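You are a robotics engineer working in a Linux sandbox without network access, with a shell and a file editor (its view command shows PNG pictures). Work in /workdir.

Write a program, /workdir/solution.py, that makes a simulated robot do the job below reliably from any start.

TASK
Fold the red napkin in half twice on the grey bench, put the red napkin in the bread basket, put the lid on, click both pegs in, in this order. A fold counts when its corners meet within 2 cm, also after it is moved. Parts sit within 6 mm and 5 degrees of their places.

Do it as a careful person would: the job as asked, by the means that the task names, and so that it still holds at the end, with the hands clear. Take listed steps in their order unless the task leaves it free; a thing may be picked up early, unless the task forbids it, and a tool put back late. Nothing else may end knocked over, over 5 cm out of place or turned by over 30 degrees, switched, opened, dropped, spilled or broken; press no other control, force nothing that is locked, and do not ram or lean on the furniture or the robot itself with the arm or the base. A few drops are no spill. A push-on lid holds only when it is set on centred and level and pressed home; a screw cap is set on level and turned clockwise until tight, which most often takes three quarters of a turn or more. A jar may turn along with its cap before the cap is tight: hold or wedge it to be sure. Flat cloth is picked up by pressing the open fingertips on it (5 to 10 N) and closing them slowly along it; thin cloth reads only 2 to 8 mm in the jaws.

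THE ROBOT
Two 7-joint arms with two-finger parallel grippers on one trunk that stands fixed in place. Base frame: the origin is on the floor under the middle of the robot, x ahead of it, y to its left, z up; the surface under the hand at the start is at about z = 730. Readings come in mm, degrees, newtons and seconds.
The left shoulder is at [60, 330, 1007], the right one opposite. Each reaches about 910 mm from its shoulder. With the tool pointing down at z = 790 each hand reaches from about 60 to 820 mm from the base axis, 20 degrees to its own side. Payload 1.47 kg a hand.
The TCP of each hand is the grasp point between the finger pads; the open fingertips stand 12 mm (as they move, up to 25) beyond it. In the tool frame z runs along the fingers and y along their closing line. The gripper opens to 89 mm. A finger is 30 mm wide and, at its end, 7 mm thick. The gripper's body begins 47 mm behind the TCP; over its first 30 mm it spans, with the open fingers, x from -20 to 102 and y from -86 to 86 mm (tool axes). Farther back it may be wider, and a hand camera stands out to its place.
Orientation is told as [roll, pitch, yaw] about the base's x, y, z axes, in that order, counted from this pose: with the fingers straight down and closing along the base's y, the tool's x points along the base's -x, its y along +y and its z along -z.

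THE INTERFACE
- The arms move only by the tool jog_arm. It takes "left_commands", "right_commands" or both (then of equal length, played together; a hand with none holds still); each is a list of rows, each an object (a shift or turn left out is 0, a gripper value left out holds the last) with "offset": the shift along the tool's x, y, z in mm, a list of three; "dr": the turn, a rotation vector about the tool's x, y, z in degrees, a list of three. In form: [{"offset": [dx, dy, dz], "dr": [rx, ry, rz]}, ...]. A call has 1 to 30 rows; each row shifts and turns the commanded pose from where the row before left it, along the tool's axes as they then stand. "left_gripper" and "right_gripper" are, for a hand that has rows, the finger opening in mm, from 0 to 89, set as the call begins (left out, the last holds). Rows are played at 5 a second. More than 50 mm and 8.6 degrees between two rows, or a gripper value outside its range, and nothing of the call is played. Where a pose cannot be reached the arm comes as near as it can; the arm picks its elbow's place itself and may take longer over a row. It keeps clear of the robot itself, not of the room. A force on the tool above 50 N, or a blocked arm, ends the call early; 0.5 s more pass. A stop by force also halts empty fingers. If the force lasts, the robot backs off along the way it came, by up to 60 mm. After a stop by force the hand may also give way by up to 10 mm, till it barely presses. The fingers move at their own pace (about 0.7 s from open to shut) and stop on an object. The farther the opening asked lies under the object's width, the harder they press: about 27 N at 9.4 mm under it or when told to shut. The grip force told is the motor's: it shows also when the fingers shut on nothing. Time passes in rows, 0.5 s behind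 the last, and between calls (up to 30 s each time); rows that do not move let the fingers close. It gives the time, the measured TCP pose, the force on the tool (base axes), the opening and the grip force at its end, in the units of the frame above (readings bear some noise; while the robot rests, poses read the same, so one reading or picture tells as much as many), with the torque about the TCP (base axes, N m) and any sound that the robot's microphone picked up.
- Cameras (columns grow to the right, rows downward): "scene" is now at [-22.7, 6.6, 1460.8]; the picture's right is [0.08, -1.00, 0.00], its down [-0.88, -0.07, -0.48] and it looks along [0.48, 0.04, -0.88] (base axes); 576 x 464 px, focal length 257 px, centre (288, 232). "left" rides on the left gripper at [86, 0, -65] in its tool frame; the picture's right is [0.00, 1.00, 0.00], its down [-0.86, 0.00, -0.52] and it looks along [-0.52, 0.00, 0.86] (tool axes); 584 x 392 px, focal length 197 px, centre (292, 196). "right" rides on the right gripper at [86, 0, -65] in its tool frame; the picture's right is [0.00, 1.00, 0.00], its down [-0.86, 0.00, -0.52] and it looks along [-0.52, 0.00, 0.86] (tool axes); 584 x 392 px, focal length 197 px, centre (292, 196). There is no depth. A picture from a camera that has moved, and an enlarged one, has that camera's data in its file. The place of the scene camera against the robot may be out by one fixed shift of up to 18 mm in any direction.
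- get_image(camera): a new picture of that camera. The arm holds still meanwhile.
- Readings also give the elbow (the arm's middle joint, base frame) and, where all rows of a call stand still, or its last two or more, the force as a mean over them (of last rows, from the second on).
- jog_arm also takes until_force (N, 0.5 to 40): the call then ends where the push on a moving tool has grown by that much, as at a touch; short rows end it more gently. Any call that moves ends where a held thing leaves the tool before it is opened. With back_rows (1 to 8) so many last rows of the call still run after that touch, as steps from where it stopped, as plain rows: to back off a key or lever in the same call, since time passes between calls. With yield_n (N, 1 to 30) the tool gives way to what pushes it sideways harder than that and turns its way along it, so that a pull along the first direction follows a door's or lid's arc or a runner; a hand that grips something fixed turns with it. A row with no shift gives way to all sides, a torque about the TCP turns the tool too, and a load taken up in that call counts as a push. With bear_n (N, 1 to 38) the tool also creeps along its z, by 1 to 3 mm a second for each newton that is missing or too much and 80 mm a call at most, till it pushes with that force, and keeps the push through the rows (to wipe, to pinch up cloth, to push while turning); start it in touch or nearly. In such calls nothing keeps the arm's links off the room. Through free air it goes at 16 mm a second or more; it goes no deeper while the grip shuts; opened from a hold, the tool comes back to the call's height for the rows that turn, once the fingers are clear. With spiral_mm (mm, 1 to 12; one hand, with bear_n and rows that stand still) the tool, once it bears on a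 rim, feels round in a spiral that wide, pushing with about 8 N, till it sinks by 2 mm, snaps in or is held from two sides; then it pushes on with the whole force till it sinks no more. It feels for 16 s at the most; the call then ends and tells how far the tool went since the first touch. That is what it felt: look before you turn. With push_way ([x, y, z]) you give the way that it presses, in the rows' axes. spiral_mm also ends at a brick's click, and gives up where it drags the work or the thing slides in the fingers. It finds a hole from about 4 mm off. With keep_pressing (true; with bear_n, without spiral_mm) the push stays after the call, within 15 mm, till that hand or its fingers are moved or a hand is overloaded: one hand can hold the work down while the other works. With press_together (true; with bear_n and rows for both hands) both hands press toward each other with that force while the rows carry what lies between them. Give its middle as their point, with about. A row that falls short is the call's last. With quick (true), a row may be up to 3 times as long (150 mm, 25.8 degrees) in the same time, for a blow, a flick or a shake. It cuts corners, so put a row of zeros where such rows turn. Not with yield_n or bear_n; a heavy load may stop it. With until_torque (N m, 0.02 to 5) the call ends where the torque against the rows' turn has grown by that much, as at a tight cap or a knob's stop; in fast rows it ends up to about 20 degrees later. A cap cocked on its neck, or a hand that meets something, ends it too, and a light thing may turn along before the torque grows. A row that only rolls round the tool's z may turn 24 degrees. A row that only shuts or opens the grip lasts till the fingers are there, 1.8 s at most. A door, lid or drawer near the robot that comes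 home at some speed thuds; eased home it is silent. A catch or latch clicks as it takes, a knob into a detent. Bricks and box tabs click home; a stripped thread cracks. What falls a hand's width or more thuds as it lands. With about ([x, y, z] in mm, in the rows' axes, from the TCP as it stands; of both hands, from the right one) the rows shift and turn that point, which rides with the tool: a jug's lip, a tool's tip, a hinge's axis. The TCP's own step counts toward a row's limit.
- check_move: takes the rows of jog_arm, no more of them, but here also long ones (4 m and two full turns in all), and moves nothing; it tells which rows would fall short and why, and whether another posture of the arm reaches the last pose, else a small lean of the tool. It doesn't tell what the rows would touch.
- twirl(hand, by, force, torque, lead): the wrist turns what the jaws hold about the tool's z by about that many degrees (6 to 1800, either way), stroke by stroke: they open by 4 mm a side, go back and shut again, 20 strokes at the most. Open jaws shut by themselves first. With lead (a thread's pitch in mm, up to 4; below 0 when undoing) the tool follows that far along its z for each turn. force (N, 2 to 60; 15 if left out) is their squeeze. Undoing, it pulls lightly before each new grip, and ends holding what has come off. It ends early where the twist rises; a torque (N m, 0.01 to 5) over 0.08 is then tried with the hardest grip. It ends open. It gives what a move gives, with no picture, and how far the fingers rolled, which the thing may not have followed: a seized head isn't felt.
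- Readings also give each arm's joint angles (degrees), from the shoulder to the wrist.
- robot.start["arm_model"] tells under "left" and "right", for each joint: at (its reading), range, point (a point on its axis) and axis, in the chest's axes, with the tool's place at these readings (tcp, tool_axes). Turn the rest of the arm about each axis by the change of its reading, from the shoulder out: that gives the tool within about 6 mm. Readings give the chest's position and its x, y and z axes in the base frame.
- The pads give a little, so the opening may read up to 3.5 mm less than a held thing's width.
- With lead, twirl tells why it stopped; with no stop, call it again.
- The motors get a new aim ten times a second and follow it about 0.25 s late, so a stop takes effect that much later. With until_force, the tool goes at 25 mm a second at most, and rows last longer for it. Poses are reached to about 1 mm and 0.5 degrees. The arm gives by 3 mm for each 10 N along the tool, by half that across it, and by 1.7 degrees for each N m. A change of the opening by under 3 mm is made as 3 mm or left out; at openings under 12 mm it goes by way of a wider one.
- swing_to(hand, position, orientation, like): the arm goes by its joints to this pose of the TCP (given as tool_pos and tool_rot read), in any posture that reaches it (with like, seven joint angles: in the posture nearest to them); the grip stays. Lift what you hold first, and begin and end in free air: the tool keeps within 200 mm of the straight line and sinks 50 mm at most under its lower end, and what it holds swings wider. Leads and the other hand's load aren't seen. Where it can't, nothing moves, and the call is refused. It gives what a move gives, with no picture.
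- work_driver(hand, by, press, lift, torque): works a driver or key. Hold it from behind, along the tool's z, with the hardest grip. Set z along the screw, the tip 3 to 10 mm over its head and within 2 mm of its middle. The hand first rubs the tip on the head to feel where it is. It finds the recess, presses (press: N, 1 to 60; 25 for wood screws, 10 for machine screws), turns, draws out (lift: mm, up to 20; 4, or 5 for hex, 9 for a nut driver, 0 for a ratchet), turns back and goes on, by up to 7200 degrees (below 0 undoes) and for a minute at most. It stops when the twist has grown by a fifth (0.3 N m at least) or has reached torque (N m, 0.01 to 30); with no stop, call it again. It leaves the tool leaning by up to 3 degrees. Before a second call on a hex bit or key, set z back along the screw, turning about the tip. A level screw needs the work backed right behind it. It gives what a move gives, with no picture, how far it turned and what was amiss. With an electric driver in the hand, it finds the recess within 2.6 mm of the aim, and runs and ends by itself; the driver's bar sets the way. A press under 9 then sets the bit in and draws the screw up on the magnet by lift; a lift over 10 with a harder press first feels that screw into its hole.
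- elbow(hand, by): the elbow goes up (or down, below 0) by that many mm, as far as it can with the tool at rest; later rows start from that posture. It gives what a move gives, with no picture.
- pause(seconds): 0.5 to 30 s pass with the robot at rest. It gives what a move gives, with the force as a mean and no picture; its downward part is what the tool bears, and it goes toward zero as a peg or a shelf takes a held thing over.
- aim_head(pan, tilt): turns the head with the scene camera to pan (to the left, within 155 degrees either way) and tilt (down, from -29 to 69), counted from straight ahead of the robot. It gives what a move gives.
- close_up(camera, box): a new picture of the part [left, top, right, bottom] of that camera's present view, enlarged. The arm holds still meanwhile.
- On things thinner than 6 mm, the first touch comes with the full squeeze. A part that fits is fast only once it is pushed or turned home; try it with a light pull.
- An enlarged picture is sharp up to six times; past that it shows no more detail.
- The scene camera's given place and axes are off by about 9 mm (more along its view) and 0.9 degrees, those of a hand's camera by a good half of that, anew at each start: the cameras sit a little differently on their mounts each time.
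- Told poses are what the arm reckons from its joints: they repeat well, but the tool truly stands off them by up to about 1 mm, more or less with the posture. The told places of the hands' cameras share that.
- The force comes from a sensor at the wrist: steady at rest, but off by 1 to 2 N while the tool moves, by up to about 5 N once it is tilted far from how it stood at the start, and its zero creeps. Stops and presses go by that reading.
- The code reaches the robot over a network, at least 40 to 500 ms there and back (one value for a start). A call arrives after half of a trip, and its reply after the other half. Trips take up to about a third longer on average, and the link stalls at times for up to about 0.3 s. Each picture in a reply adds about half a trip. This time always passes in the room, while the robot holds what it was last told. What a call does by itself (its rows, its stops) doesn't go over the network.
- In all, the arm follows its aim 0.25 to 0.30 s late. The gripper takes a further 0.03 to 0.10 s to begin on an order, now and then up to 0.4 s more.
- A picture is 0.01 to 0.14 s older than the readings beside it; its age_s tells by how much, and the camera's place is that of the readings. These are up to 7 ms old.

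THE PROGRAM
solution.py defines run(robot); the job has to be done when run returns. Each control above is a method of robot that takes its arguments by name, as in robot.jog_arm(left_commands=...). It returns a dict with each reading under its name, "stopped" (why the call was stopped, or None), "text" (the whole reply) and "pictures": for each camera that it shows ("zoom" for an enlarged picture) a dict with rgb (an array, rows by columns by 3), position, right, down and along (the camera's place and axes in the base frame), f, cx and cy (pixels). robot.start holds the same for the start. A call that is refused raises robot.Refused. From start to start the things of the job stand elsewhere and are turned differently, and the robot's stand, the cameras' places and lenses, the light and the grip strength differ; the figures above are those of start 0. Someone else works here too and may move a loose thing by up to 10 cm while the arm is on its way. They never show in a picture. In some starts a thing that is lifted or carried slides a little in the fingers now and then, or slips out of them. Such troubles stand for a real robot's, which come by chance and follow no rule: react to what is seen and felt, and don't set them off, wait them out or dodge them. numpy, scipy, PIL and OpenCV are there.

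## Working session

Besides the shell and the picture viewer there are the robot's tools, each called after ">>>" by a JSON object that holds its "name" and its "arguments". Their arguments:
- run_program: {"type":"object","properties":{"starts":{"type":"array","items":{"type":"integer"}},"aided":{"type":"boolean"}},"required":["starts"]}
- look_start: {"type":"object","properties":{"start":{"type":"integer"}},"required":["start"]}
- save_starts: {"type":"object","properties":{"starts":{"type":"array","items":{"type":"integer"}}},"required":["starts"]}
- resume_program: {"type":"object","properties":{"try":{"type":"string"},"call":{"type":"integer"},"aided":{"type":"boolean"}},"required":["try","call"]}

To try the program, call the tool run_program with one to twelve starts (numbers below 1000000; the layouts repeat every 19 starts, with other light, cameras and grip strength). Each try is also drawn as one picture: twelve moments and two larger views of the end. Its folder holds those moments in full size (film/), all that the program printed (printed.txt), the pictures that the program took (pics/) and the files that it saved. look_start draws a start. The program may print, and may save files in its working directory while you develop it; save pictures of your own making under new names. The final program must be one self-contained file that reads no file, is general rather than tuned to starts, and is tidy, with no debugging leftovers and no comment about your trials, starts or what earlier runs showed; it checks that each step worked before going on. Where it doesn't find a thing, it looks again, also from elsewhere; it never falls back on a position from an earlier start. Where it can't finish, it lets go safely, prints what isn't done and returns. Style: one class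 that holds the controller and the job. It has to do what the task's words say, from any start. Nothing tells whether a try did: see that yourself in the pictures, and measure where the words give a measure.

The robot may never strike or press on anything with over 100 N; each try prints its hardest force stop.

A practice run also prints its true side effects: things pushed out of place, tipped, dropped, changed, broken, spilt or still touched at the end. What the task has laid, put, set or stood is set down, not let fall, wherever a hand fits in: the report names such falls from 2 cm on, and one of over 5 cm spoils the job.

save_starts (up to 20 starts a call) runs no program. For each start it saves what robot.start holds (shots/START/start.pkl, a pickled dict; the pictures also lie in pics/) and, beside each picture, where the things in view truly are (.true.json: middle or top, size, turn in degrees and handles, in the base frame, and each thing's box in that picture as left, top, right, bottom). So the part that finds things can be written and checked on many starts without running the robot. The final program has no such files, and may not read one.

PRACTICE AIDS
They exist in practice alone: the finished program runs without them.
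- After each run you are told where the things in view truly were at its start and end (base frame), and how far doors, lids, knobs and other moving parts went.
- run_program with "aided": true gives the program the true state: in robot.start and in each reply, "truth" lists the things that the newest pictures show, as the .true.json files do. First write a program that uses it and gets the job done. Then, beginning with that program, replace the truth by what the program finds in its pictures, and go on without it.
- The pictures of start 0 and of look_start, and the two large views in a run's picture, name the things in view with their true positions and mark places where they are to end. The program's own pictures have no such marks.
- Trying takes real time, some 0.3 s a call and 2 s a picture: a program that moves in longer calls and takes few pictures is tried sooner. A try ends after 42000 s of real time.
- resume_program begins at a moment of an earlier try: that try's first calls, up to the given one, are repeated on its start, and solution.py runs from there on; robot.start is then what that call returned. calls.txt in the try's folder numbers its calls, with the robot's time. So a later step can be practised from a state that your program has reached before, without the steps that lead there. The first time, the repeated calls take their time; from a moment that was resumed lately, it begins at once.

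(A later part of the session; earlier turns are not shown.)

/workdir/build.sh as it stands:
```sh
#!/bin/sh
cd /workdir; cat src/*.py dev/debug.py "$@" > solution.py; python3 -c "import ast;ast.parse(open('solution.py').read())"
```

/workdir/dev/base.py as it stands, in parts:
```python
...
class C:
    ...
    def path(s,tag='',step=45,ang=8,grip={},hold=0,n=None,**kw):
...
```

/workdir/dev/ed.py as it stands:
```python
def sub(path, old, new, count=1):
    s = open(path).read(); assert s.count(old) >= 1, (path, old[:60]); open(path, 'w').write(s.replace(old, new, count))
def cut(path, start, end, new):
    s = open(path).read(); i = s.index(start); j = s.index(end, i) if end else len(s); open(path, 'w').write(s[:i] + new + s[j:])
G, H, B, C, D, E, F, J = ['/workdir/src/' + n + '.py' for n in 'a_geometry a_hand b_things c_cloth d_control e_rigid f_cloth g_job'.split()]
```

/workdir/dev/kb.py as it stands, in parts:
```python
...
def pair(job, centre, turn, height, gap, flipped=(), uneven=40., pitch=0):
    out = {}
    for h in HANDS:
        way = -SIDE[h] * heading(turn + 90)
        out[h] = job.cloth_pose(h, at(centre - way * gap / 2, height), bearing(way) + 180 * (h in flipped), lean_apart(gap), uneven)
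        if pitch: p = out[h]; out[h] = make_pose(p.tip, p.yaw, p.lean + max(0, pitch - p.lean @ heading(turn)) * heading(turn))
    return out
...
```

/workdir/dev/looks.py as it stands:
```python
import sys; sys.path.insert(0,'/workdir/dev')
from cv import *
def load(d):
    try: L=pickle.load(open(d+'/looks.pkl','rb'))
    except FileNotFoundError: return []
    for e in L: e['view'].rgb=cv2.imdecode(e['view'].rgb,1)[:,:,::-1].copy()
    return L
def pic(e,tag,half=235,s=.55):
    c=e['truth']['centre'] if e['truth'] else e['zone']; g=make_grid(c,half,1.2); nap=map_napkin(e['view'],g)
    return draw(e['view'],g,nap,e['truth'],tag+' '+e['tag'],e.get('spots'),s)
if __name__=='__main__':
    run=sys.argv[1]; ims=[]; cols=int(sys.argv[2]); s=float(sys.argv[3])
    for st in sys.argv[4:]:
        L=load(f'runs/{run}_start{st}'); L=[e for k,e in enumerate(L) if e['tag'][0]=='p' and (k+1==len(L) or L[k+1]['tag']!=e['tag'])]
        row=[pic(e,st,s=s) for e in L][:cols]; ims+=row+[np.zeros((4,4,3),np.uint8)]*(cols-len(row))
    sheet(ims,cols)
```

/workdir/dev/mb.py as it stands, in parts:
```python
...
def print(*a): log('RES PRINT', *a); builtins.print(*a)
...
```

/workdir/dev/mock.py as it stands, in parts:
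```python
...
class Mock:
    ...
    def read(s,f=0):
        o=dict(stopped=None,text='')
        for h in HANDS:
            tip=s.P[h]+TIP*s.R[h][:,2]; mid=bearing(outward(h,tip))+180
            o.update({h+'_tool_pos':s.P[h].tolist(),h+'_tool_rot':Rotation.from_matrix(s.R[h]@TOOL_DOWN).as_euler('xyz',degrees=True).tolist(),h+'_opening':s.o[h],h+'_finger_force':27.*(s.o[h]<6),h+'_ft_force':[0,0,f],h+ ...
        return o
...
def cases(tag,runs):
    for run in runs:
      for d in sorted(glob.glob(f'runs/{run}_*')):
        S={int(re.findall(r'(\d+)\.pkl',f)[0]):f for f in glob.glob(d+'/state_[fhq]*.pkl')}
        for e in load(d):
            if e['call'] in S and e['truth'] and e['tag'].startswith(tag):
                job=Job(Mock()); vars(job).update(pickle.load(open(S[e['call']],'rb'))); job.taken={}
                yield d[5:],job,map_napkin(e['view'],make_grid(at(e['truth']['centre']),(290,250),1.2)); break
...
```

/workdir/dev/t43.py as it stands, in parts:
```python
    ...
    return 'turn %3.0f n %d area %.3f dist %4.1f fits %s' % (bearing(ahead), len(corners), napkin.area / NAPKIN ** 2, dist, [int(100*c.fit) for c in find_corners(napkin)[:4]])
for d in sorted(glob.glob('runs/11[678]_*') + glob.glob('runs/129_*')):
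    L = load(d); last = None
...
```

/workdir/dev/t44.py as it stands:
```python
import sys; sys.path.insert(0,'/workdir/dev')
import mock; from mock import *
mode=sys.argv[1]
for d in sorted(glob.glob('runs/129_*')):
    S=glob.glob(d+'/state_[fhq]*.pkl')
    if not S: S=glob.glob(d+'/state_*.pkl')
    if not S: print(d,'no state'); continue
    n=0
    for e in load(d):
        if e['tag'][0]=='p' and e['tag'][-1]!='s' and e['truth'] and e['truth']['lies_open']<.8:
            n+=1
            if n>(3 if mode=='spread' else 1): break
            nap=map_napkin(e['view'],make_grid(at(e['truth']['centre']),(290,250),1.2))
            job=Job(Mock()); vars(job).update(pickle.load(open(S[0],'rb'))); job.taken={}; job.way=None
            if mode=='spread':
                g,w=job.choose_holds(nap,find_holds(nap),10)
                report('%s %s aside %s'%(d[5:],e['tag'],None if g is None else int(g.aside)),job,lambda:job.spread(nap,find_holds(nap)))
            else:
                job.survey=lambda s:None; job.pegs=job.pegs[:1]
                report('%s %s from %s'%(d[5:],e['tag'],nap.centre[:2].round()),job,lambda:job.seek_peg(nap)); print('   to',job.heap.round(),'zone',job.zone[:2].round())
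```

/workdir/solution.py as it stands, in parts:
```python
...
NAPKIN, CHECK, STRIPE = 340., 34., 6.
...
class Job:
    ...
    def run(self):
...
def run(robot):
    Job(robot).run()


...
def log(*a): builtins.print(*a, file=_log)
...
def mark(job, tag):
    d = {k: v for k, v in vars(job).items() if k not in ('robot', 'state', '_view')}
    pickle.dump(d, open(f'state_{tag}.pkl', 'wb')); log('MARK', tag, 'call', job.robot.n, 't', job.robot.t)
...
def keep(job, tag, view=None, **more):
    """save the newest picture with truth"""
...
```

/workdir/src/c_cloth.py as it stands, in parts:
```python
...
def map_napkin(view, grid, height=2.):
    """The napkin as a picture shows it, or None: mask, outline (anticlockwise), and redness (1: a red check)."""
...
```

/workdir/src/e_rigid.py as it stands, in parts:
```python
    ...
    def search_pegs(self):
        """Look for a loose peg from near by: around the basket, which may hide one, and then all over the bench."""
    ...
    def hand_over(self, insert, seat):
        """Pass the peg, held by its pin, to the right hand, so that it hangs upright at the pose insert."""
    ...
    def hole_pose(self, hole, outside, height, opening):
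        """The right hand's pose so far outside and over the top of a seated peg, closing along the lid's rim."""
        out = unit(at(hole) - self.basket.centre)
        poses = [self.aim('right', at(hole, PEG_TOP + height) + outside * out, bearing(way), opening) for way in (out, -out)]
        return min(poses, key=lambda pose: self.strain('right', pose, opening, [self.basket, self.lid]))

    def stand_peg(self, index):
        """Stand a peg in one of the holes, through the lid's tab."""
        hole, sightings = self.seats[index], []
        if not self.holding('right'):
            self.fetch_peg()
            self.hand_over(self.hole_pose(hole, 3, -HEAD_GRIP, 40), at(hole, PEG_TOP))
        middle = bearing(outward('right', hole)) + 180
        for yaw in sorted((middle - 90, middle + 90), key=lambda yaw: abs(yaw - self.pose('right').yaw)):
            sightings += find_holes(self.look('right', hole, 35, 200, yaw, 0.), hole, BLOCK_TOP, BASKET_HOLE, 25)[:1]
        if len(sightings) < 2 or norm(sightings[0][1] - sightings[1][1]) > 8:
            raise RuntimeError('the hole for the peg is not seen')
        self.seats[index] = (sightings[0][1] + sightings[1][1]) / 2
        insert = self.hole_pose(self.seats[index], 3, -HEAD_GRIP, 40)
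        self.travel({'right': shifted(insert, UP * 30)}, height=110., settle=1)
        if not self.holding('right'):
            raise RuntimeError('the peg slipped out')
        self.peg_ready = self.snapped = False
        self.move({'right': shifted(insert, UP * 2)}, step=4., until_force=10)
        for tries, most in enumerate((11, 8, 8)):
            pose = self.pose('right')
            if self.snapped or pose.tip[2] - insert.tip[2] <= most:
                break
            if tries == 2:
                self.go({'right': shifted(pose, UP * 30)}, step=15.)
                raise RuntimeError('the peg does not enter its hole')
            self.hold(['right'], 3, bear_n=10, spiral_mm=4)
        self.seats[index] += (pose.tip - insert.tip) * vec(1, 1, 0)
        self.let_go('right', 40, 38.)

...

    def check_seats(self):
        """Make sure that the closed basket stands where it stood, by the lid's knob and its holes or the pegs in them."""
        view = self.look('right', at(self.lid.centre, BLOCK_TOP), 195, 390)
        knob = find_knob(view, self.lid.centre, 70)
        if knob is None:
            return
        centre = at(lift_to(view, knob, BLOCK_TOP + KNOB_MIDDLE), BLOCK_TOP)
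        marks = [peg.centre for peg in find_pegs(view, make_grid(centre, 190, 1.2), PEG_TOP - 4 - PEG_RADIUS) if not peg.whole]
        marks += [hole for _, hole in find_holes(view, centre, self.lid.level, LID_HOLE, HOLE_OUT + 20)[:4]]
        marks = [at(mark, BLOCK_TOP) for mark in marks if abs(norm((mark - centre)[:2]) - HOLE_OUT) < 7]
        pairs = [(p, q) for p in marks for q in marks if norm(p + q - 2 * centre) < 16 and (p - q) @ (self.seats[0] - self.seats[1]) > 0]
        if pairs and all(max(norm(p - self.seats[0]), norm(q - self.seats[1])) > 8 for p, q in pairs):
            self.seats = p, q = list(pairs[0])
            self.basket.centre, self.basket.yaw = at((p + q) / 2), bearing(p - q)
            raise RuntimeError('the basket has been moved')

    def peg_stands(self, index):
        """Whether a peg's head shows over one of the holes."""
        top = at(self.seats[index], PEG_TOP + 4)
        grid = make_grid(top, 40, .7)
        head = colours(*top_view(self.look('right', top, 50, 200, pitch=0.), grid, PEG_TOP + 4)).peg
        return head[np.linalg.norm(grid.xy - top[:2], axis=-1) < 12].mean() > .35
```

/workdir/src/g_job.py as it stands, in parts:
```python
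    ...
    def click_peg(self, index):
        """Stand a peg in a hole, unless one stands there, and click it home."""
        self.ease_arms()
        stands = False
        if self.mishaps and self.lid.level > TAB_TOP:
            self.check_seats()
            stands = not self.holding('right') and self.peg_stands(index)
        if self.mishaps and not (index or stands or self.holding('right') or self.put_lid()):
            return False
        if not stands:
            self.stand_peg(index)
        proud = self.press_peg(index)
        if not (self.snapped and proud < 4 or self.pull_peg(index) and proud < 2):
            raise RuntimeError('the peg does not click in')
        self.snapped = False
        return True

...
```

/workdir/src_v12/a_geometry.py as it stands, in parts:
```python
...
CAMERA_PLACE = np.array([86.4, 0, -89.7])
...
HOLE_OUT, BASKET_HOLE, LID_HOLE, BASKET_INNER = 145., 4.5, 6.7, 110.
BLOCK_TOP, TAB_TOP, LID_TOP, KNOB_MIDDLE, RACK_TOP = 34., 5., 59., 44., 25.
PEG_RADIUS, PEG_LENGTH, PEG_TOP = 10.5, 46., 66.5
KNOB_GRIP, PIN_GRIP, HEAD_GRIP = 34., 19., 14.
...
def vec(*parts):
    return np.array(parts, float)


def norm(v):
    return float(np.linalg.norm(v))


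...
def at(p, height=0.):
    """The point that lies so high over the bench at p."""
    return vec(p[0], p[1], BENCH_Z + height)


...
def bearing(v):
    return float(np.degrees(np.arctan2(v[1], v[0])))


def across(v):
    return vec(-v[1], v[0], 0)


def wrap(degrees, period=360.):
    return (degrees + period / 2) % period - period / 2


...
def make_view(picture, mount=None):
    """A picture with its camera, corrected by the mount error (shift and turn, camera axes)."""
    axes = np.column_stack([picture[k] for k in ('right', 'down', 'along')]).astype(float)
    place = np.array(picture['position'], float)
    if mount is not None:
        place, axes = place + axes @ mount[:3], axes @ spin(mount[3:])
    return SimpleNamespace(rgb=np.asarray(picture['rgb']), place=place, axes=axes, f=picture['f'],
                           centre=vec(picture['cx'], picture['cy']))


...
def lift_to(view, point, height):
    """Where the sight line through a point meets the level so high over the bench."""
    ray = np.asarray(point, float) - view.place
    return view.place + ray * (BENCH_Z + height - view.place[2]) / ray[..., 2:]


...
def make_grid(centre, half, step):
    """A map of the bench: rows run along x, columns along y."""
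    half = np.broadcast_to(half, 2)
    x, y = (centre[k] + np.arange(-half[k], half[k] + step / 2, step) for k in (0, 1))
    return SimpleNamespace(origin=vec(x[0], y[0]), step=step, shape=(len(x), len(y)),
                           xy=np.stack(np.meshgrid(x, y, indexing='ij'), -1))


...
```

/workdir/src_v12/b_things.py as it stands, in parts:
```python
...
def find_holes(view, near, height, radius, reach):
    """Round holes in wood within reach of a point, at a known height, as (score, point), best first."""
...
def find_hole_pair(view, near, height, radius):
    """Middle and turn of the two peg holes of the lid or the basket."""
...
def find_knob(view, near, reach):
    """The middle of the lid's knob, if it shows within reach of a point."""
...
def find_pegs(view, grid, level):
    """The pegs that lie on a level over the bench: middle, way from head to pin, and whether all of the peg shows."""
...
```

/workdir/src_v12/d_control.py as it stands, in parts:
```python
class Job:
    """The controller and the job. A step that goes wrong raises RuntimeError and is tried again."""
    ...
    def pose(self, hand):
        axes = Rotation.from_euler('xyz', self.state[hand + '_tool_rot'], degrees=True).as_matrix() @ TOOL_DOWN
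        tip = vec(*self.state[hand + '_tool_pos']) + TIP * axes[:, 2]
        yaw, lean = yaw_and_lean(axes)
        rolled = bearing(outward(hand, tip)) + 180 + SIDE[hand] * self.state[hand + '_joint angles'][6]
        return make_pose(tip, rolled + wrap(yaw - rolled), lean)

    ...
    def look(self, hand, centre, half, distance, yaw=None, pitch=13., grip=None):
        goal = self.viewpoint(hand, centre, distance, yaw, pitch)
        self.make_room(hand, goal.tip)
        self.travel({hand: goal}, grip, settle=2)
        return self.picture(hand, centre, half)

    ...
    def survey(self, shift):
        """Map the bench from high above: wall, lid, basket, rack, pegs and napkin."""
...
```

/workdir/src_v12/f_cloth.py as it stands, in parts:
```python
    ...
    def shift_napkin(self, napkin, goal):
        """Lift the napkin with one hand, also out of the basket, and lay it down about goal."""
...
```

```bash
cd /workdir; cat > /tmp/e5.py <<'EOF'
import sys; sys.path.insert(0,'/workdir/dev')
from ed import *
cut(E, "    def check_seats(self):", "    def peg_stands(self, index):", '''    def lid_stays(self):
        """Whether the lid's knob is still midway between the holes. If not, they are sought anew, or the pegs in them."""
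        view = self.look('right', at(self.lid.centre, BLOCK_TOP), 195, 390)
        knob = find_knob(view, self.lid.centre, 120)
        if knob is None:
            return False
        centre = at(lift_to(view, knob, BLOCK_TOP + KNOB_MIDDLE), BLOCK_TOP)
        if norm(centre - np.mean(self.seats, 0)) < 10:
            return True
        marks = [hole for _, hole in find_holes(view, centre, self.lid.level, LID_HOLE, HOLE_OUT + 20)[:4]]
        marks += [peg.centre for peg in find_pegs(view, make_grid(centre, 190, 1.2), PEG_TOP - 4 - PEG_RADIUS)]
        marks = [at(mark, BLOCK_TOP) for mark in marks if abs(norm((mark - centre)[:2]) - HOLE_OUT) < 8]
        pairs = [[p, q] for p in marks for q in marks if norm(p + q - 2 * centre) < 18 and (p - q) @ (self.seats[0] - self.seats[1]) > 0]
        if pairs:
            self.seats = p, q = pairs[0]
            self.basket.centre, self.basket.yaw = at((p + q) / 2), bearing(p - q)
        return False

''')
sub(J, '''            self.check_seats()
''', '''            if not self.lid_stays():
                self.survey(0)
''')
sub(E, '''            self.hand_over(self.hole_pose(hole, 3, -HEAD_GRIP, 40), at(hole, PEG_TOP))
''', '''            self.hand_over(self.hole_pose(hole, 3, -HEAD_GRIP, 40), at(hole, PEG_TOP))
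        if not (index or self.mishaps or self.lid_stays()):
            self.peg_ready = False
            raise RuntimeError('the lid has been moved')
''')
EOF
python3 /tmp/e5.py; cat > dev/t52.py <<'EOF'
import sys; sys.path.insert(0,'/workdir/dev')
from looks import *
from PIL import Image
import re
def pview(f):
    j=json.load(open(f.replace('.png','.json'))); j['rgb']=np.array(Image.open(f).convert('RGB')); return j
for d in sorted(glob.glob('runs/130_*')+glob.glob('runs/11[678]_*')):
    S=sorted(glob.glob(d+'/state_part*.pkl'),key=lambda f:int(re.findall(r'(\d+)\.pkl',f)[0]))
    if len(S)<2: continue
    st=pickle.load(open(S[1],'rb'))
    if not st['seats']: continue
    n=int(re.findall(r'(\d+)\.pkl',S[1])[0])
    Z=sorted(glob.glob(d+'/pics/*_zoom.png'))
    best=None
    for f in Z:
        j=json.load(open(f.replace('.png','.json')))
        if norm(vec(*j['position'])[:2]-st['lid'].centre[:2])<160 and j['position'][2]>1120:
            v=make_view(pview(f),st['mount']['right']); pair=find_hole_pair(v,st['lid'].centre,39,LID_HOLE)
            if pair and norm(pair.centre-st['lid'].centre)<.1: best=v
    if best is None: print(d,'none'); continue
    k=find_knob(best,st['lid'].centre,120)
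    print(d, None if k is None else (at(lift_to(best,k,78),34)-np.mean(st['seats'],0)).round(1),flush=True)
EOF
time python3 dev/t52.py
```

```text
runs/116_start55 [-1.   0.2  0. ]
runs/116_start60 [-0.1 -0.   0. ]
runs/116_start63 [-0.  -0.3  0. ]
runs/130_start100 [ 0.3 -0.   0. ]
runs/130_start101 [-0.2 -0.1  0. ]
runs/130_start102 none
runs/130_start103 [-0.2  0.1  0. ]
runs/130_start110 [ 0.2 -0.2  0. ]
runs/130_start92 [-0.7 -0.8  0. ]
runs/130_start93 [0.1 0.6 0. ]
runs/130_start96 [-0.2  0.1  0. ]
runs/130_start97 [ 0.3 -0.2  0. ]
runs/130_start98 [-0.5  0.4  0. ]
runs/130_start99 [-0.4  0.4  0. ]
real	0m14.408s
user	0m12.622s
sys	0m0.838s
```

```bash
cd /workdir; cat dev/mc.py dev/m6.py; awk 'length>135{print FILENAME": "FNR": "length}' src/*.py; python3 dev/t44.py spread 2>&1 | tail -30; python3 dev/t44.py seek 2>&1 | tail -24
```

```text
_hold = Job.hold
def _hd(job, hands, *a, **k):
    import sys
    f = sys._getframe(1)
    if f.f_code.co_name != 'fold_again': return _hold(job, hands, *a, **k)
    fold, way = f.f_locals['fold'] + f.f_locals['middle'], f.f_locals['way']
    slack(job, 'drawn', fold, way); tips(job, 'open', ['left'])
    r = _hold(job, hands, *a, **k)
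    tips(job, 'ridge', ['left']); log('RES === ridge', job.opening('right'), job.opening('left')); slack(job, 'shut', fold, way)
    return r
Job.hold = _hd
_off = Job.off_middle
def _om(job, place, way):
    o = _off(job, place, way); keep(job, 'middle', way=way, tip=place); Q = own(job)
    log('RES === middle %.1f' % o, 'true %.1f' % ((Q - place) @ across(way)).mean()); return o
Job.off_middle = _om
LIMIT, ONLY_NAPKIN = 72, False
def main(job):
    global JOB
    JOB = job; job.run()
src/c_cloth.py: 23: 146
src/c_cloth.py: 253: 143
src/d_control.py: 103: 136
src/d_control.py: 302: 140
src/e_rigid.py: 303: 137
src/f_cloth.py: 89: 139
src/f_cloth.py: 144: 136
src/f_cloth.py: 226: 147
src/f_cloth.py: 232: 138
src/g_job.py: 45: 140
runs/129_start80 no state
129_start82 p1 aside -36 ok rows 124 over -71 roll 153 lean 0 room 59
129_start82 p2 aside 6 ok rows 114 over -1 roll 141 lean 14 room 37
129_start83 p1 aside -26 ok rows 134 over -6 roll 138 lean 0 room 122
129_start85 p1 aside -16 ok rows 118 over 0 roll 140 lean 14 room 82
129_start86 p1 aside -16 ok rows 120 over -1 roll 126 lean 15 room 116
129_start87 p1 aside -16 ok rows 126 over 0 roll 147 lean 29 room 89
129_start87 p2 aside -16 ok rows 132 over 0 roll 124 lean 15 room 46
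129_start87 p3 aside 16 ok rows 138 over 0 roll 121 lean 20 room 13
129_start88 p1 aside -26 ok rows 130 over -52 roll 160 lean 0 room 49
129_start88 p2 aside 0 ok rows 120 over -2 roll 127 lean 14 room 59
129_start88 p3 aside 26 ok rows 128 over -1 roll 145 lean 24 room 38
129_start89 p1 aside 16 ok rows 116 over -60 roll 142 lean 0 room 4
129_start90 p1 aside -16 ok rows 132 over -6 roll 143 lean 5 room 54
runs/129_start91 no state
runs/129_start80 no state
129_start82 p1 from [387.  41.] ok rows 66 over -16 roll 72 lean 0 room 167
   to [[549. 135.]] zone [458.  71.]
129_start83 p1 from [467.  30.] ok rows 68 over -84 roll 72 lean 10 room 262
   to [[ 355. -200.]] zone [480.  47.]
129_start85 p1 from [412. 127.] ok rows 63 over -1 roll 72 lean 8 room 201
   to [[552.  -5.]] zone [456. 143.]
129_start86 p1 from [472. -11.] ok rows 68 over -94 roll 72 lean 12 room 236
   to [[ 355. -225.]] zone [480.   0.]
129_start87 p1 from [622. -33.] ok rows 59 over -2 roll 72 lean 0 room 85
   to [[457. 115.]] zone [532.  -9.]
129_start88 p1 from [581.  66.] ok rows 64 over -1 roll 72 lean 0 room 142
   to [[355. -65.]] zone [480.  52.]
129_start89 p1 from [432.  70.] ok rows 59 over -152 roll 72 lean 20 room 110
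   to [[307. 275.]] zone [456.  50.]
129_start90 p1 from [424. -32.] ok rows 63 over -64 roll 72 lean 0 room 150
   to [[ 502. -180.]] zone [456. -65.]
runs/129_start91 no state
```

```bash
cd /workdir; cat > dev/t53.py <<'EOF'
import sys; sys.path.insert(0,'/workdir/dev')
import mock; from mock import *
from PIL import Image
def pview(f):
    j=json.load(open(f.replace('.png','.json'))); j['rgb']=np.array(Image.open(f).convert('RGB')); return j
# search places
for d in sorted(glob.glob('runs/130_*')):
    S=sorted(glob.glob(d+'/state_part*.pkl'),key=lambda f:int(re.findall(r'(\d+)\.pkl',f)[0]))
    if len(S)<3: continue
    job=Job(Mock()); vars(job).update(pickle.load(open(S[2],'rb'))); job.taken={}
    cams=[]
    def pic(hand,c=None,h=None):
        p=job.pose(hand); cams.append(int(norm((p.tip+p.axes@CAMERA_PLACE-c)[:2]))); return None
    job.picture=pic; job.note_pegs=lambda *a,**k:[]
    try: job.search_pegs()
    except RuntimeError as e: print(d,e,'over %d roll %d low %d'%(job.robot.worst,job.robot.roll,min(p.tip[2] for h,p in job.robot.trace)),cams)
    # moved basket
    st=pickle.load(open(S[1],'rb'))
    for f in sorted(glob.glob(d+'/pics/*_zoom.png')):
        j=json.load(open(f.replace('.png','.json')))
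        if norm(vec(*j['position'])[:2]-st['lid'].centre[:2])<160 and j['position'][2]>1120: last=f
    job=Job(Mock()); vars(job).update(st); true=[s.copy() for s in job.seats]
    job.look=lambda *a,**k: make_view(pview(last),st['mount']['right'])
    a=job.lid_stays(); job.seats=[s+vec(40,30,0) for s in job.seats]; b=job.lid_stays()
    print('    stays',a,b,[(s-t).round(1).tolist() for s,t in zip(job.seats,true)])
    # out of the basket
    S=glob.glob(d+'/state_stowed*.pkl'); job=Job(Mock()); vars(job).update(pickle.load(open(S[0],'rb'))); job.taken={}
    e=[e for e in load(d) if e['tag']=='f2'][-1]; nap=map_napkin(e['view'],make_grid(at(e['truth']['centre']),(290,250),1.2))
    job.shift_napkin(nap,job.zone); m=job.robot
    low=min((p for h,p in m.trace[:len(m.trace)//2] if h=='right'),key=lambda p:p.tip[2]); D=low.tip-job.basket.centre
    print('    shift over %d roll %d'%(m.worst,m.roll),'uv',int(D@job.entry),int(D@across(job.entry)),'yaw',int(wrap(low.yaw-bearing(job.entry))),'lean',low.lean.round(), 'nap',int((nap.centre-job.basket.centre)@job.entry))
EOF
python3 dev/t53.py
```

```text
runs/130_start100 no loose peg is seen over -1 roll 119 low 1003 [0, 0, 55, 64, 32, 0, 79, 0, 79, 0, 32, 0]
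    stays True False [[0.0, -0.0, 0.0], [0.0, 0.0, 0.0]]
    shift over -3 roll 72 uv 20 6 yaw -90 lean [0. 0. 0.] nap 19
runs/130_start101 no loose peg is seen over -20 roll 134 low 1003 [0, 0, 0, 0, 0, 0, 0, 0, 0, 0, 0, 0]
    stays True False [[0.0, 0.0, 0.0], [0.0, 0.0, 0.0]]
    shift over -2 roll 72 uv -13 -6 yaw 0 lean [0. 0. 0.] nap -12
runs/130_start102 no loose peg is seen over -2 roll 126 low 1003 [31, 0, 0, 47, 0, 0, 15, 0, 16, 0, 0, 0]
    stays True False [[0.0, 0.0, 0.0], [0.0, -0.0, 0.0]]
    shift over -2 roll 72 uv 23 6 yaw -89 lean [0. 0. 0.] nap 24
runs/130_start103 no loose peg is seen over 0 roll 114 low 1003 [0, 0, 71, 40, 104, 0, 168, 0, 168, 0, 104, 0]
    stays True False [[0.0, -0.0, 0.0], [-0.0, 0.0, 0.0]]
    shift over -3 roll 72 uv -2 4 yaw -90 lean [0. 0. 0.] nap -2
runs/130_start110 no loose peg is seen over 0 roll 122 low 1003 [0, 72, 0, 0, 0, 0, 47, 0, 47, 0, 0, 0]
    stays True False [[0.0, 0.0, 0.0], [-0.0, -0.0, 0.0]]
    shift over -8 roll 72 uv 19 1 yaw -90 lean [0. 0. 0.] nap 18
runs/130_start92 no loose peg is seen over -2 roll 122 low 1003 [0, 0, 0, 0, 0, 0, 48, 0, 47, 0, 0, 0]
    stays True False [[-0.0, 0.0, 0.0], [-0.0, -0.0, 0.0]]
    shift over -3 roll 72 uv 26 5 yaw -90 lean [0. 0. 0.] nap 20
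runs/130_start93 no loose peg is seen over -22 roll 130 low 1003 [0, 0, 0, 0, 0, 0, 0, 0, 0, 0, 0, 0]
    stays True False [[0.1, 0.0, 0.0], [-0.1, -0.0, 0.0]]
    shift over -35 roll 72 uv -4 8 yaw -90 lean [0. 0. 0.] nap -4
runs/130_start96 no loose peg is seen over -2 roll 126 low 1003 [0, 0, 0, 0, 0, 0, 16, 0, 16, 0, 0, 0]
    stays True False [[-0.0, -0.0, 0.0], [0.0, -0.0, 0.0]]
    shift over -17 roll 72 uv 21 9 yaw -90 lean [0. 0. 0.] nap 24
runs/130_start97 no loose peg is seen over -2 roll 122 low 1003 [0, 64, 0, 0, 0, 0, 48, 0, 47, 0, 0, 0]
    stays True False [[0.0, 0.0, 0.0], [-0.0, 0.0, 0.0]]
    shift over -1 roll 72 uv -2 1 yaw -90 lean [0. 0. 0.] nap -6
runs/130_start98 no loose peg is seen over -20 roll 130 low 1003 [0, 0, 0, 0, 0, 0, 0, 0, 0, 0, 0, 0]
    stays True False [[0.0, 0.0, 0.0], [0.0, -0.0, 0.0]]
    shift over -46 roll 72 uv 24 15 yaw 0 lean [0. 0. 0.] nap 22
runs/130_start99 no loose peg is seen over 0 roll 132 low 1003 [0, 0, 79, 95, 0, 0, 48, 0, 47, 0, 0, 0]
    stays True False [[0.0, -0.0, 0.0], [-0.0, -0.1, 0.0]]
    shift over 0 roll 72 uv -7 8 yaw -90 lean [0. 0. 0.] nap -9
```

```bash
cd /workdir; cat > dev/mu.py <<'EOF'
T0, LIMIT = time.time(), 105
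def print(*a): log('RES PRINT', *a); builtins.print(*a)
class Enough(Exception): pass
JOB = None
_fold_miss = fold_miss
def fold_miss(napkin, way, folds):
    m = _fold_miss(napkin, way, folds); kind = 'stowed' if getattr(JOB, '_in', 0) else ('half', 'quarter')[folds - 1]
    keep(JOB, kind, basket=JOB.basket, way=way, centre=napkin.centre); mark(JOB, kind + str(JOB.robot.n))
    log('RES ===', kind, 'seen', round(min(m, 99))); return m
_stowed = Job.stowed_miss
def _sm(job):
    job._in = 1
    try: return _stowed(job)
    finally: job._in = 0
Job.stowed_miss = _sm
_curl = Job.curl
def _cu(job, nap, out):
    mark(job, 'flat%d' % job.robot.n); h = _curl(job, nap, out); keep(job, 'curl', out=out, centre=nap.centre)
    log('RES === curl', 'seen', round(h)); return h
Job.curl = _cu
_view_napkin = Job.view_napkin
def _vn(job):
    if time.time() - T0 > (LIMIT + 10 * (job.folds > 0)) * 60: raise Enough()
    nap = _view_napkin(job)
    keep(job, 'p%d' % job.passes + {'spread': '', None: 's'}[job.last] if not job.folds else 'f%d' % job.folds, centre=nap.centre)
    log('RES area %.2f' % (nap.area / NAPKIN ** 2), 'min', round((time.time() - T0) / 60)); return nap
Job.view_napkin = _vn
_spread = Job.spread
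def _sp(job, nap, *a, **k):
    if k.get('top_only') or 'flip' in k: log('RES', 'TOP' if k.get('top_only') else 'FLIP' if k['flip'] else 'EAR')
    return _spread(job, nap, *a, **k)
Job.spread = _sp
_work = Job.work
def _wk(job, *a):
    ok = _work(job, *a); mark(job, 'part%d' % job.robot.n); log('RES part', ok, 'min', round((time.time() - T0) / 60))
    return ok
Job.work = _wk
def main(job):
    global JOB
    JOB = job; job.run()
EOF
./build.sh dev/mu.py; python3 - <<'EOF'
import ast,builtins,symtable
src=open('/workdir/solution.py').read()
t=symtable.symtable(src,'s','exec'); top={s.get_name() for s in t.get_symbols() if s.is_assigned() or s.is_imported() or s.is_namespace()}
def walk(x):
    for s in x.get_symbols():
        if s.is_global() and s.is_referenced() and s.get_name() not in top and not hasattr(builtins,s.get_name()): print('undefined',s.get_name(),x.get_name())
    for c in x.get_children(): walk(c)
walk(t)
tree=ast.parse(src); meth={f.name for c in tree.body if isinstance(c,ast.ClassDef) and c.name=='Job' for f in c.body if isinstance(f,ast.FunctionDef)}
attrs={n.attr for n in ast.walk(tree) if isinstance(n,ast.Attribute) and isinstance(n.value,ast.Name) and n.value.id=='self' and isinstance(n.ctx,ast.Store)}
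print({n.attr for n in ast.walk(tree) if isinstance(n,ast.Attribute) and isinstance(n.value,ast.Name) and n.value.id=='self'}-meth-attrs)
EOF
cp -r src src_v13
```

```text
set()
```

>>> {"name": "run_program", "arguments": {"starts": [1000,1001,1002,1003,1004,1005,1006,1007,1008,1009,1010,1011], "aided": false}}

```text
start 1000: the program ran to its end; ended at 1156 s after 444 calls; force stops 0; side effects: none; picture: runs/131_start1000/film.png
truly, at the start (base frame, mm): red napkin middle [487.0, 25.0, 752.0], its own corners [[596.0, 49.0, 731.0], [514.0, -28.0, 731.0], [513.0, -47.0, 752.0], [441.0, 119.0, 731.0]], 25% lying open; grey bench top [525.0, 40.0, 730.0], turned -90.0 degrees; bread basket top [549.0, -293.0, 734.0], turned -135.0 degrees; bread basket middle [549.0, -293.0, 757.0], turned -135.0 degrees; woven basket lid middle [550.0, 480.0, 757.0], turned -76.0 degrees; red lid peg middle [314.0, 85.0, 740.0], turned -36.0 degrees; red lid peg middle [293.0, 251.0, 740.0], turned 140.0 degrees
truly, at the end (base frame, mm): red napkin middle [608.0, 25.0, 740.0], its own corners [[531.0, 49.0, 731.0], [645.0, 173.0, 735.0], [610.0, -92.0, 731.0], [627.0, -74.0, 731.0]], 30% lying open; grey bench top [525.0, 40.0, 730.0], turned -90.0 degrees; bread basket top [549.0, -293.0, 734.0], turned -135.0 degrees; bread basket middle [549.0, -293.0, 757.0], turned -135.0 degrees; woven basket lid middle [550.0, 480.0, 757.0], turned -76.0 degrees; red lid peg middle [382.0, 302.0, 741.0], turned -91.0 degrees; red lid peg middle [307.0, 302.0, 741.0], turned 91.0 degrees
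truly, parts that move: second right window handle turns from 0 (shut) to 90 (open) degrees: 0 at the start, 0 to 0 on the way, 0 at the end; second left window handle turns from 0 (shut) to 90 (open) degrees: 0 at the start, 0 to 0 on the way, 0 at the end
Trying again: the napkin was not caught
ERR

start 1001: the program ran to its end; ended at 1038 s after 503 calls; force stops 3, the hardest at 67 N; side effects: none; picture: runs/131_start1001/film.png
truly, at the start (base frame, mm): red napkin middle [426.0, 38.0, 750.0], its own corners [[520.0, 85.0, 731.0], [451.0, -18.0, 731.0], [446.0, -89.0, 735.0], [336.0, 157.0, 731.0]], 30% lying open; grey bench top [475.0, 40.0, 730.0], turned -90.0 degrees; bread basket top [407.0, -263.0, 734.0], turned -86.0 degrees; bread basket middle [407.0, -263.0, 757.0], turned -86.0 degrees; woven basket lid middle [395.0, 505.0, 757.0], turned 59.0 degrees; red lid peg middle [395.0, 155.0, 740.0], turned -43.0 degrees; red lid peg middle [582.0, 99.0, 740.0], turned -16.0 degrees
truly, at the end (base frame, mm): red napkin middle [489.0, -91.0, 737.0], its own corners [[548.0, 2.0, 735.0], [557.0, 1.0, 742.0], [563.0, 3.0, 739.0], [558.0, -3.0, 735.0]], 26% lying open; grey bench top [475.0, 40.0, 730.0], turned -90.0 degrees; bread basket middle [483.0, -83.0, 757.0], turned -169.0 degrees; woven basket lid middle [484.0, -83.0, 792.0], turned 11.0 degrees; red lid peg middle [510.0, -226.0, 775.0], turned 0.0 degrees; red lid peg middle [457.0, 59.0, 775.0], turned 56.0 degrees
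Trying again: the peg was missed
Trying again: something slipped out of a hand
Trying again: stopped in row 1 (right hand): the force on the tool passed its limit at 50 N (the readings are from after the stop); the commanded pose is now the measured one
Trying again: the lid lies askew
Trying again: the peg does not enter its hole
Trying again: stopped in row 1 (right hand): the force on the tool passed its limit at 67 N (the readings are from after the stop); the commanded pose is now the measured one
Trying again: the lid or the basket is not seen
Trying again: something slipped out of a hand
Trying again: something slipped out of a hand
Trying again: the lid or the basket is not seen
The job is done.

start 1002: the program ran to its end; ended at 1236 s after 545 calls; force stops 1, the hardest at 50 N; side effects: none; picture: runs/131_start1002/film.png
truly, at the start (base frame, mm): red napkin middle [426.0, -62.0, 750.0], its own corners [[520.0, -15.0, 731.0], [451.0, -118.0, 731.0], [446.0, -189.0, 735.0], [336.0, 57.0, 731.0]], 30% lying open; grey bench top [475.0, -60.0, 730.0], turned -90.0 degrees; bread basket top [364.0, -414.0, 734.0], turned 17.0 degrees; bread basket middle [364.0, -414.0, 757.0], turned 17.0 degrees; woven basket lid middle [349.0, 252.0, 757.0], turned -103.0 degrees; red lid peg middle [543.0, -142.0, 740.0], turned 35.0 degrees; red lid peg middle [614.0, 323.0, 740.0], turned 94.0 degrees
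truly, at the end (base frame, mm): red napkin middle [498.0, -76.0, 731.0], its own corners [[661.0, 105.0, 734.0], [368.0, 37.0, 734.0], [340.0, -259.0, 734.0], [659.0, -233.0, 731.0]], 97% lying open; grey bench top [475.0, -60.0, 730.0], turned -90.0 degrees; bread basket top [364.0, -414.0, 734.0], turned 17.0 degrees; bread basket middle [364.0, -414.0, 757.0], turned 17.0 degrees; woven basket lid middle [347.0, 304.0, 757.0], turned -103.0 degrees; red lid peg middle [625.0, 188.0, 741.0], turned 135.0 degrees; red lid peg middle [614.0, 323.0, 740.0], turned 94.0 degrees
Trying again: the peg was missed
Trying again: something slipped out of a hand
Trying again: the napkin was not caught
ERR

start 1003: the program ran to its end; ended at 1318 s after 704 calls; force stops 0; side effects: none; picture: runs/131_start1003/film.png
truly, at the start (base frame, mm): red napkin middle [594.0, -50.0, 749.0], its own corners [[688.0, 17.0, 731.0], [627.0, -85.0, 731.0], [610.0, -103.0, 753.0], [505.0, 56.0, 731.0]], 29% lying open; grey bench top [575.0, -10.0, 730.0], turned -90.0 degrees; bread basket top [623.0, -369.0, 734.0], turned 26.0 degrees; bread basket middle [623.0, -369.0, 757.0], turned 26.0 degrees; woven basket lid middle [492.0, 342.0, 757.0], turned 106.0 degrees; red lid peg middle [666.0, 81.0, 740.0], turned -154.0 degrees; red lid peg middle [772.0, 119.0, 740.0], turned 12.0 degrees
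truly, at the end (base frame, mm): red napkin middle [634.0, -376.0, 737.0], its own corners [[533.0, -335.0, 735.0], [532.0, -327.0, 735.0], [525.0, -329.0, 735.0], [530.0, -335.0, 739.0]], 26% lying open; grey bench top [575.0, -10.0, 730.0], turned -90.0 degrees; bread basket top [623.0, -370.0, 734.0], turned 26.0 degrees; bread basket middle [623.0, -370.0, 757.0], turned 26.0 degrees; woven basket lid middle [458.0, 184.0, 757.0], turned 31.0 degrees; red lid peg middle [720.0, 226.0, 741.0], turned -110.0 degrees; red lid peg middle [804.0, 212.0, 741.0], turned 144.0 degrees
truly, parts that move: second right window handle turns from 0 (shut) to 90 (open) degrees: 0 at the start, 0 to 0 on the way, 0 at the end; second left window handle turns from 0 (shut) to 90 (open) degrees: 0 at the start, 0 to 0 on the way, 0 at the end
Trying again: something slipped out of a hand
Trying again: the peg was missed
Trying again: the lid does not sink onto the basket
Trying again: something slipped out of a hand
Trying again: the lid or the basket is not seen
Trying again: the lid lies askew
Trying again: the lid's knob is not seen
Trying again: the lid's knob is not seen
Trying again: the lid's knob is not seen
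Trying again: the lid's knob is not seen
Trying again: the lid's knob is not seen
Trying again: the lid's knob is not seen
Trying again: the lid's knob is not seen
Trying again: the lid's knob is not seen
Trying again: the lid's knob is not seen
Trying again: the lid's knob is not seen
Trying again: the lid's knob is not seen
Trying again: the lid's knob is not seen
Trying again: the lid's knob is not seen
Not done: put the lid on; click the first peg in; click the second peg in

start 1004: the program ran to its end; ended at 538 s after 234 calls; force stops 0; side effects: none; picture: runs/131_start1004/film.png
truly, at the start (base frame, mm): red napkin middle [526.0, -12.0, 750.0], its own corners [[620.0, 35.0, 731.0], [551.0, -68.0, 731.0], [546.0, -139.0, 735.0], [436.0, 107.0, 731.0]], 30% lying open; grey bench top [575.0, -10.0, 730.0], turned -90.0 degrees; bread basket top [500.0, -342.0, 734.0], turned 170.0 degrees; bread basket middle [500.0, -342.0, 757.0], turned 170.0 degrees; woven basket lid middle [471.0, 366.0, 757.0], turned -93.0 degrees; red lid peg middle [775.0, 201.0, 740.0], turned -22.0 degrees; red lid peg middle [703.0, -76.0, 740.0], turned -146.0 degrees
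truly, at the end (base frame, mm): red napkin middle [502.0, -347.0, 737.0], its own corners [[441.0, -246.0, 735.0], [444.0, -251.0, 735.0], [437.0, -256.0, 735.0], [444.0, -246.0, 736.0]], 26% lying open; grey bench top [575.0, -10.0, 730.0], turned -90.0 degrees; bread basket middle [500.0, -342.0, 757.0], turned 169.0 degrees; woven basket lid middle [501.0, -342.0, 792.0], turned -10.0 degrees; red lid peg middle [527.0, -200.0, 774.0], turned -21.0 degrees; red lid peg middle [474.0, -485.0, 775.0], turned 142.0 degrees
truly, parts that move: second right window handle turns from 0 (shut) to 90 (open) degrees: 0 at the start, 0 to 0 on the way, 0 at the end; second left window handle turns from 0 (shut) to 90 (open) degrees: 0 at the start, 0 to 0 on the way, 0 at the end
The job is done.

start 1005: the program ran to its end; ended at 743 s after 344 calls; force stops 0; side effects: none; picture: runs/131_start1005/film.png
truly, at the start (base frame, mm): red napkin middle [376.0, -6.0, 752.0], its own corners [[478.0, 29.0, 731.0], [400.0, -66.0, 731.0], [357.0, -136.0, 739.0], [320.0, 113.0, 731.0]], 31% lying open; grey bench top [475.0, 40.0, 730.0], turned -90.0 degrees; bread basket top [362.0, -408.0, 734.0], turned -171.0 degrees; bread basket middle [362.0, -408.0, 757.0], turned -171.0 degrees; woven basket lid middle [366.0, 447.0, 757.0], turned 164.0 degrees; red lid peg middle [592.0, 142.0, 740.0], turned 101.0 degrees; red lid peg middle [273.0, 206.0, 740.0], turned 124.0 degrees
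truly, at the end (base frame, mm): red napkin middle [367.0, -427.0, 737.0], its own corners [[271.0, -363.0, 735.0], [283.0, -356.0, 742.0], [279.0, -355.0, 736.0], [277.0, -355.0, 735.0]], 26% lying open; grey bench top [475.0, 40.0, 730.0], turned -90.0 degrees; bread basket middle [363.0, -408.0, 757.0], turned -170.0 degrees; woven basket lid middle [363.0, -408.0, 792.0], turned -170.0 degrees; red lid peg middle [387.0, -551.0, 774.0], turned 20.0 degrees; red lid peg middle [338.0, -265.0, 774.0], turned -10.0 degrees
Trying again: the peg was missed
Trying again: something slipped out of a hand
Trying again: something slipped out of a hand
Trying again: something slipped out of a hand
Trying again: something slipped out of a hand
The job is done.

start 1006: the program ran to its end; ended at 722 s after 316 calls; force stops 0; side effects: none; picture: runs/131_start1006/film.png
truly, at the start (base frame, mm): red napkin middle [536.0, -35.0, 752.0], its own corners [[640.0, 11.0, 731.0], [572.0, -97.0, 731.0], [568.0, -71.0, 767.0], [435.0, 71.0, 731.0]], 27% lying open; grey bench top [575.0, -10.0, 730.0], turned -90.0 degrees; bread basket top [506.0, -443.0, 734.0], turned -178.0 degrees; bread basket middle [506.0, -443.0, 757.0], turned -178.0 degrees; woven basket lid middle [447.0, 371.0, 757.0], turned -179.0 degrees; red lid peg middle [590.0, 162.0, 740.0], turned 31.0 degrees; red lid peg middle [780.0, 7.0, 740.0], turned -125.0 degrees
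truly, at the end (base frame, mm): red napkin middle [509.0, -468.0, 737.0], its own corners [[424.0, -389.0, 735.0], [439.0, -381.0, 735.0], [436.0, -384.0, 735.0], [433.0, -389.0, 736.0]], 26% lying open; grey bench top [575.0, -10.0, 730.0], turned -90.0 degrees; bread basket middle [507.0, -448.0, 757.0], turned -179.0 degrees; woven basket lid middle [506.0, -448.0, 792.0], turned -179.0 degrees; red lid peg middle [503.0, -303.0, 775.0], turned 10.0 degrees; red lid peg middle [510.0, -593.0, 775.0], turned 47.0 degrees
truly, parts that move: second right window handle turns from 0 (shut) to 90 (open) degrees: 0 at the start, 0 to 0 on the way, 0 at the end; second left window handle turns from 0 (shut) to 90 (open) degrees: 0 at the start, 0 to 0 on the way, 0 at the end
Trying again: something slipped out of a hand
Trying again: something slipped out of a hand
Trying again: something slipped out of a hand
The job is done.

start 1007: the program ran to its end; ended at 932 s after 470 calls; force stops 0; side effects: none; picture: runs/131_start1007/film.png
truly, at the start (base frame, mm): red napkin middle [426.0, 38.0, 750.0], its own corners [[520.0, 85.0, 731.0], [451.0, -18.0, 731.0], [446.0, -89.0, 735.0], [336.0, 157.0, 731.0]], 30% lying open; grey bench top [475.0, 40.0, 730.0], turned -90.0 degrees; bread basket top [450.0, -345.0, 734.0], turned -55.0 degrees; bread basket middle [450.0, -345.0, 757.0], turned -55.0 degrees; woven basket lid middle [383.0, 411.0, 757.0], turned -104.0 degrees; red lid peg middle [394.0, 187.0, 740.0], turned 7.0 degrees; red lid peg middle [235.0, 171.0, 740.0], turned -21.0 degrees
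truly, at the end (base frame, mm): red napkin middle [459.0, -353.0, 737.0], its own corners [[346.0, -323.0, 736.0], [350.0, -323.0, 735.0], [348.0, -330.0, 735.0], [347.0, -322.0, 737.0]], 26% lying open; grey bench top [475.0, 40.0, 730.0], turned -90.0 degrees; bread basket top [450.0, -345.0, 734.0], turned -55.0 degrees; bread basket middle [450.0, -345.0, 757.0], turned -55.0 degrees; woven basket lid middle [450.0, -346.0, 792.0], turned -56.0 degrees; red lid peg middle [477.0, -21.0, 741.0], turned 1.0 degrees; red lid peg middle [276.0, 257.0, 741.0], turned 135.0 degrees
Trying again: the peg was missed
Trying again: the hole for the peg is not seen
Trying again: the hole for the peg is not seen
Trying again: the hole for the peg is not seen
Trying again: the hole for the peg is not seen
Trying again: the hole for the peg is not seen
Trying again: the hole for the peg is not seen
Trying again: the hole for the peg is not seen
Trying again: the hole for the peg is not seen
Trying again: the hole for the peg is not seen
Trying again: the hole for the peg is not seen
Trying again: the hole for the peg is not seen
Trying again: the hole for the peg is not seen
Trying again: the hole for the peg is not seen
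Trying again: the hole for the peg is not seen
Not done: click the first peg in; click the second peg in

start 1008: the program ran to its end; ended at 564 s after 244 calls; force stops 0; side effects: none; picture: runs/131_start1008/film.png
truly, at the start (base frame, mm): red napkin middle [487.0, -16.0, 752.0], its own corners [[581.0, 14.0, 745.0], [512.0, -66.0, 731.0], [494.0, -62.0, 778.0], [433.0, 114.0, 731.0]], 26% lying open; grey bench top [525.0, 40.0, 730.0], turned -90.0 degrees; bread basket top [464.0, -425.0, 734.0], turned -170.0 degrees; bread basket middle [464.0, -425.0, 757.0], turned -170.0 degrees; woven basket lid middle [439.0, 481.0, 757.0], turned -178.0 degrees; red lid peg middle [617.0, 142.0, 740.0], turned 132.0 degrees; red lid peg middle [373.0, 201.0, 740.0], turned 159.0 degrees
truly, at the end (base frame, mm): red napkin middle [456.0, -424.0, 737.0], its own corners [[375.0, -360.0, 735.0], [376.0, -344.0, 740.0], [372.0, -340.0, 735.0], [371.0, -344.0, 735.0]], 26% lying open; grey bench top [525.0, 40.0, 730.0], turned -90.0 degrees; bread basket top [458.0, -426.0, 734.0], turned -175.0 degrees; bread basket middle [458.0, -426.0, 757.0], turned -175.0 degrees; woven basket lid middle [458.0, -426.0, 792.0], turned -175.0 degrees; red lid peg middle [445.0, -282.0, 775.0], turned 3.0 degrees; red lid peg middle [472.0, -570.0, 775.0], turned -165.0 degrees
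Trying again: something slipped out of a hand
The job is done.

start 1009: the program ran to its end; ended at 688 s after 271 calls; force stops 0; side effects: none; picture: runs/131_start1009/film.png
truly, at the start (base frame, mm): red napkin middle [526.0, -34.0, 748.0], its own corners [[641.0, 12.0, 734.0], [553.0, -87.0, 731.0], [552.0, -163.0, 749.0], [427.0, 89.0, 731.0]], 32% lying open; grey bench top [575.0, -10.0, 730.0], turned -90.0 degrees; bread basket top [602.0, -346.0, 734.0], turned -153.0 degrees; bread basket middle [602.0, -346.0, 757.0], turned -153.0 degrees; woven basket lid middle [458.0, 342.0, 757.0], turned 16.0 degrees; red lid peg middle [607.0, 93.0, 740.0], turned 148.0 degrees; red lid peg middle [692.0, 43.0, 740.0], turned -157.0 degrees
truly, at the end (base frame, mm): red napkin middle [608.0, -365.0, 736.0], its own corners [[502.0, -329.0, 735.0], [502.0, -326.0, 743.0], [499.0, -322.0, 741.0], [521.0, -329.0, 736.0]], 27% lying open; grey bench top [575.0, -10.0, 730.0], turned -90.0 degrees; bread basket middle [603.0, -348.0, 757.0], turned -153.0 degrees; woven basket lid middle [603.0, -348.0, 792.0], turned 27.0 degrees; red lid peg middle [669.0, -477.0, 775.0], turned -126.0 degrees; red lid peg middle [536.0, -219.0, 774.0], turned 58.0 degrees
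truly, parts that move: second right window handle turns from 0 (shut) to 90 (open) degrees: 0 at the start, 0 to 0 on the way, 0 at the end; second left window handle turns from 0 (shut) to 90 (open) degrees: 0 at the start, 0 to 0 on the way, 0 at the end
The job is done.

start 1010: the program ran to its end; ended at 828 s after 351 calls; force stops 0; side effects: none; picture: runs/131_start1010/film.png
truly, at the start (base frame, mm): red napkin middle [404.0, 1.0, 751.0], its own corners [[472.0, 85.0, 732.0], [430.0, -34.0, 730.0], [445.0, -37.0, 731.0], [356.0, 54.0, 731.0]], 20% lying open; grey bench top [475.0, -10.0, 730.0], turned -90.0 degrees; bread basket top [458.0, -444.0, 734.0], turned 134.0 degrees; bread basket middle [458.0, -444.0, 757.0], turned 134.0 degrees; woven basket lid middle [377.0, 337.0, 757.0], turned -94.0 degrees; red lid peg middle [705.0, 162.0, 740.0], turned 73.0 degrees; red lid peg middle [691.0, 292.0, 740.0], turned 101.0 degrees
truly, at the end (base frame, mm): red napkin middle [446.0, -457.0, 737.0], its own corners [[449.0, -341.0, 735.0], [443.0, -364.0, 751.0], [457.0, -341.0, 735.0], [456.0, -341.0, 735.0]], 26% lying open; grey bench top [475.0, -10.0, 730.0], turned -90.0 degrees; bread basket middle [458.0, -444.0, 757.0], turned 134.0 degrees; woven basket lid middle [457.0, -444.0, 792.0], turned -46.0 degrees; red lid peg middle [561.0, -343.0, 776.0], turned -69.0 degrees; red lid peg middle [354.0, -545.0, 774.0], turned 146.0 degrees
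truly, parts that move: second right window handle turns from 0 (shut) to 90 (open) degrees: 0 at the start, 0 to 0 on the way, 0 at the end; second left window handle turns from 0 (shut) to 90 (open) degrees: 0 at the start, 0 to 0 on the way, 0 at the end
Trying again: the knob was missed
The job is done.

start 1011: the program ran to its end; ended at 1085 s after 447 calls; force stops 2, the hardest at 50 N; side effects: none; picture: runs/131_start1011/film.png
truly, at the start (base frame, mm): red napkin middle [526.0, 38.0, 750.0], its own corners [[620.0, 84.0, 731.0], [551.0, -18.0, 731.0], [546.0, -89.0, 735.0], [436.0, 157.0, 731.0]], 30% lying open; grey bench top [575.0, 40.0, 730.0], turned -90.0 degrees; bread basket top [597.0, -228.0, 734.0], turned -92.0 degrees; bread basket middle [597.0, -228.0, 757.0], turned -92.0 degrees; woven basket lid middle [470.0, 399.0, 757.0], turned -95.0 degrees; red lid peg middle [524.0, 177.0, 740.0], turned -141.0 degrees; red lid peg middle [602.0, 145.0, 740.0], turned 126.0 degrees
truly, at the end (base frame, mm): red napkin middle [447.0, 123.0, 738.0], its own corners [[589.0, 289.0, 739.0], [412.0, 149.0, 748.0], [408.0, -122.0, 731.0], [466.0, 191.0, 731.0]], 36% lying open; grey bench top [575.0, 40.0, 730.0], turned -90.0 degrees; bread basket top [601.0, -206.0, 734.0], turned -98.0 degrees; bread basket middle [601.0, -206.0, 757.0], turned -98.0 degrees; woven basket lid middle [470.0, 435.0, 757.0], turned -95.0 degrees; red lid peg middle [722.0, 317.0, 741.0], turned 91.0 degrees
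truly, parts that move: second right window handle turns from 0 (shut) to 90 (open) degrees: 0 at the start, 0 to 0 on the way, 0 at the end; second left window handle turns from 0 (shut) to 90 (open) degrees: 0 at the start, 0 to 0 on the way, 0 at the end
Trying again: stopped in row 16 (left hand): the force on the tool passed its limit at 50 N (the readings are from after the stop); the commanded pose is now the measured one
Trying again: the napkin is not seen
Trying again: stopped in row 15 (right hand): the force on the tool passed its limit at 50 N (the readings are from after the stop); the commanded pose is now the measured one
ERR
```

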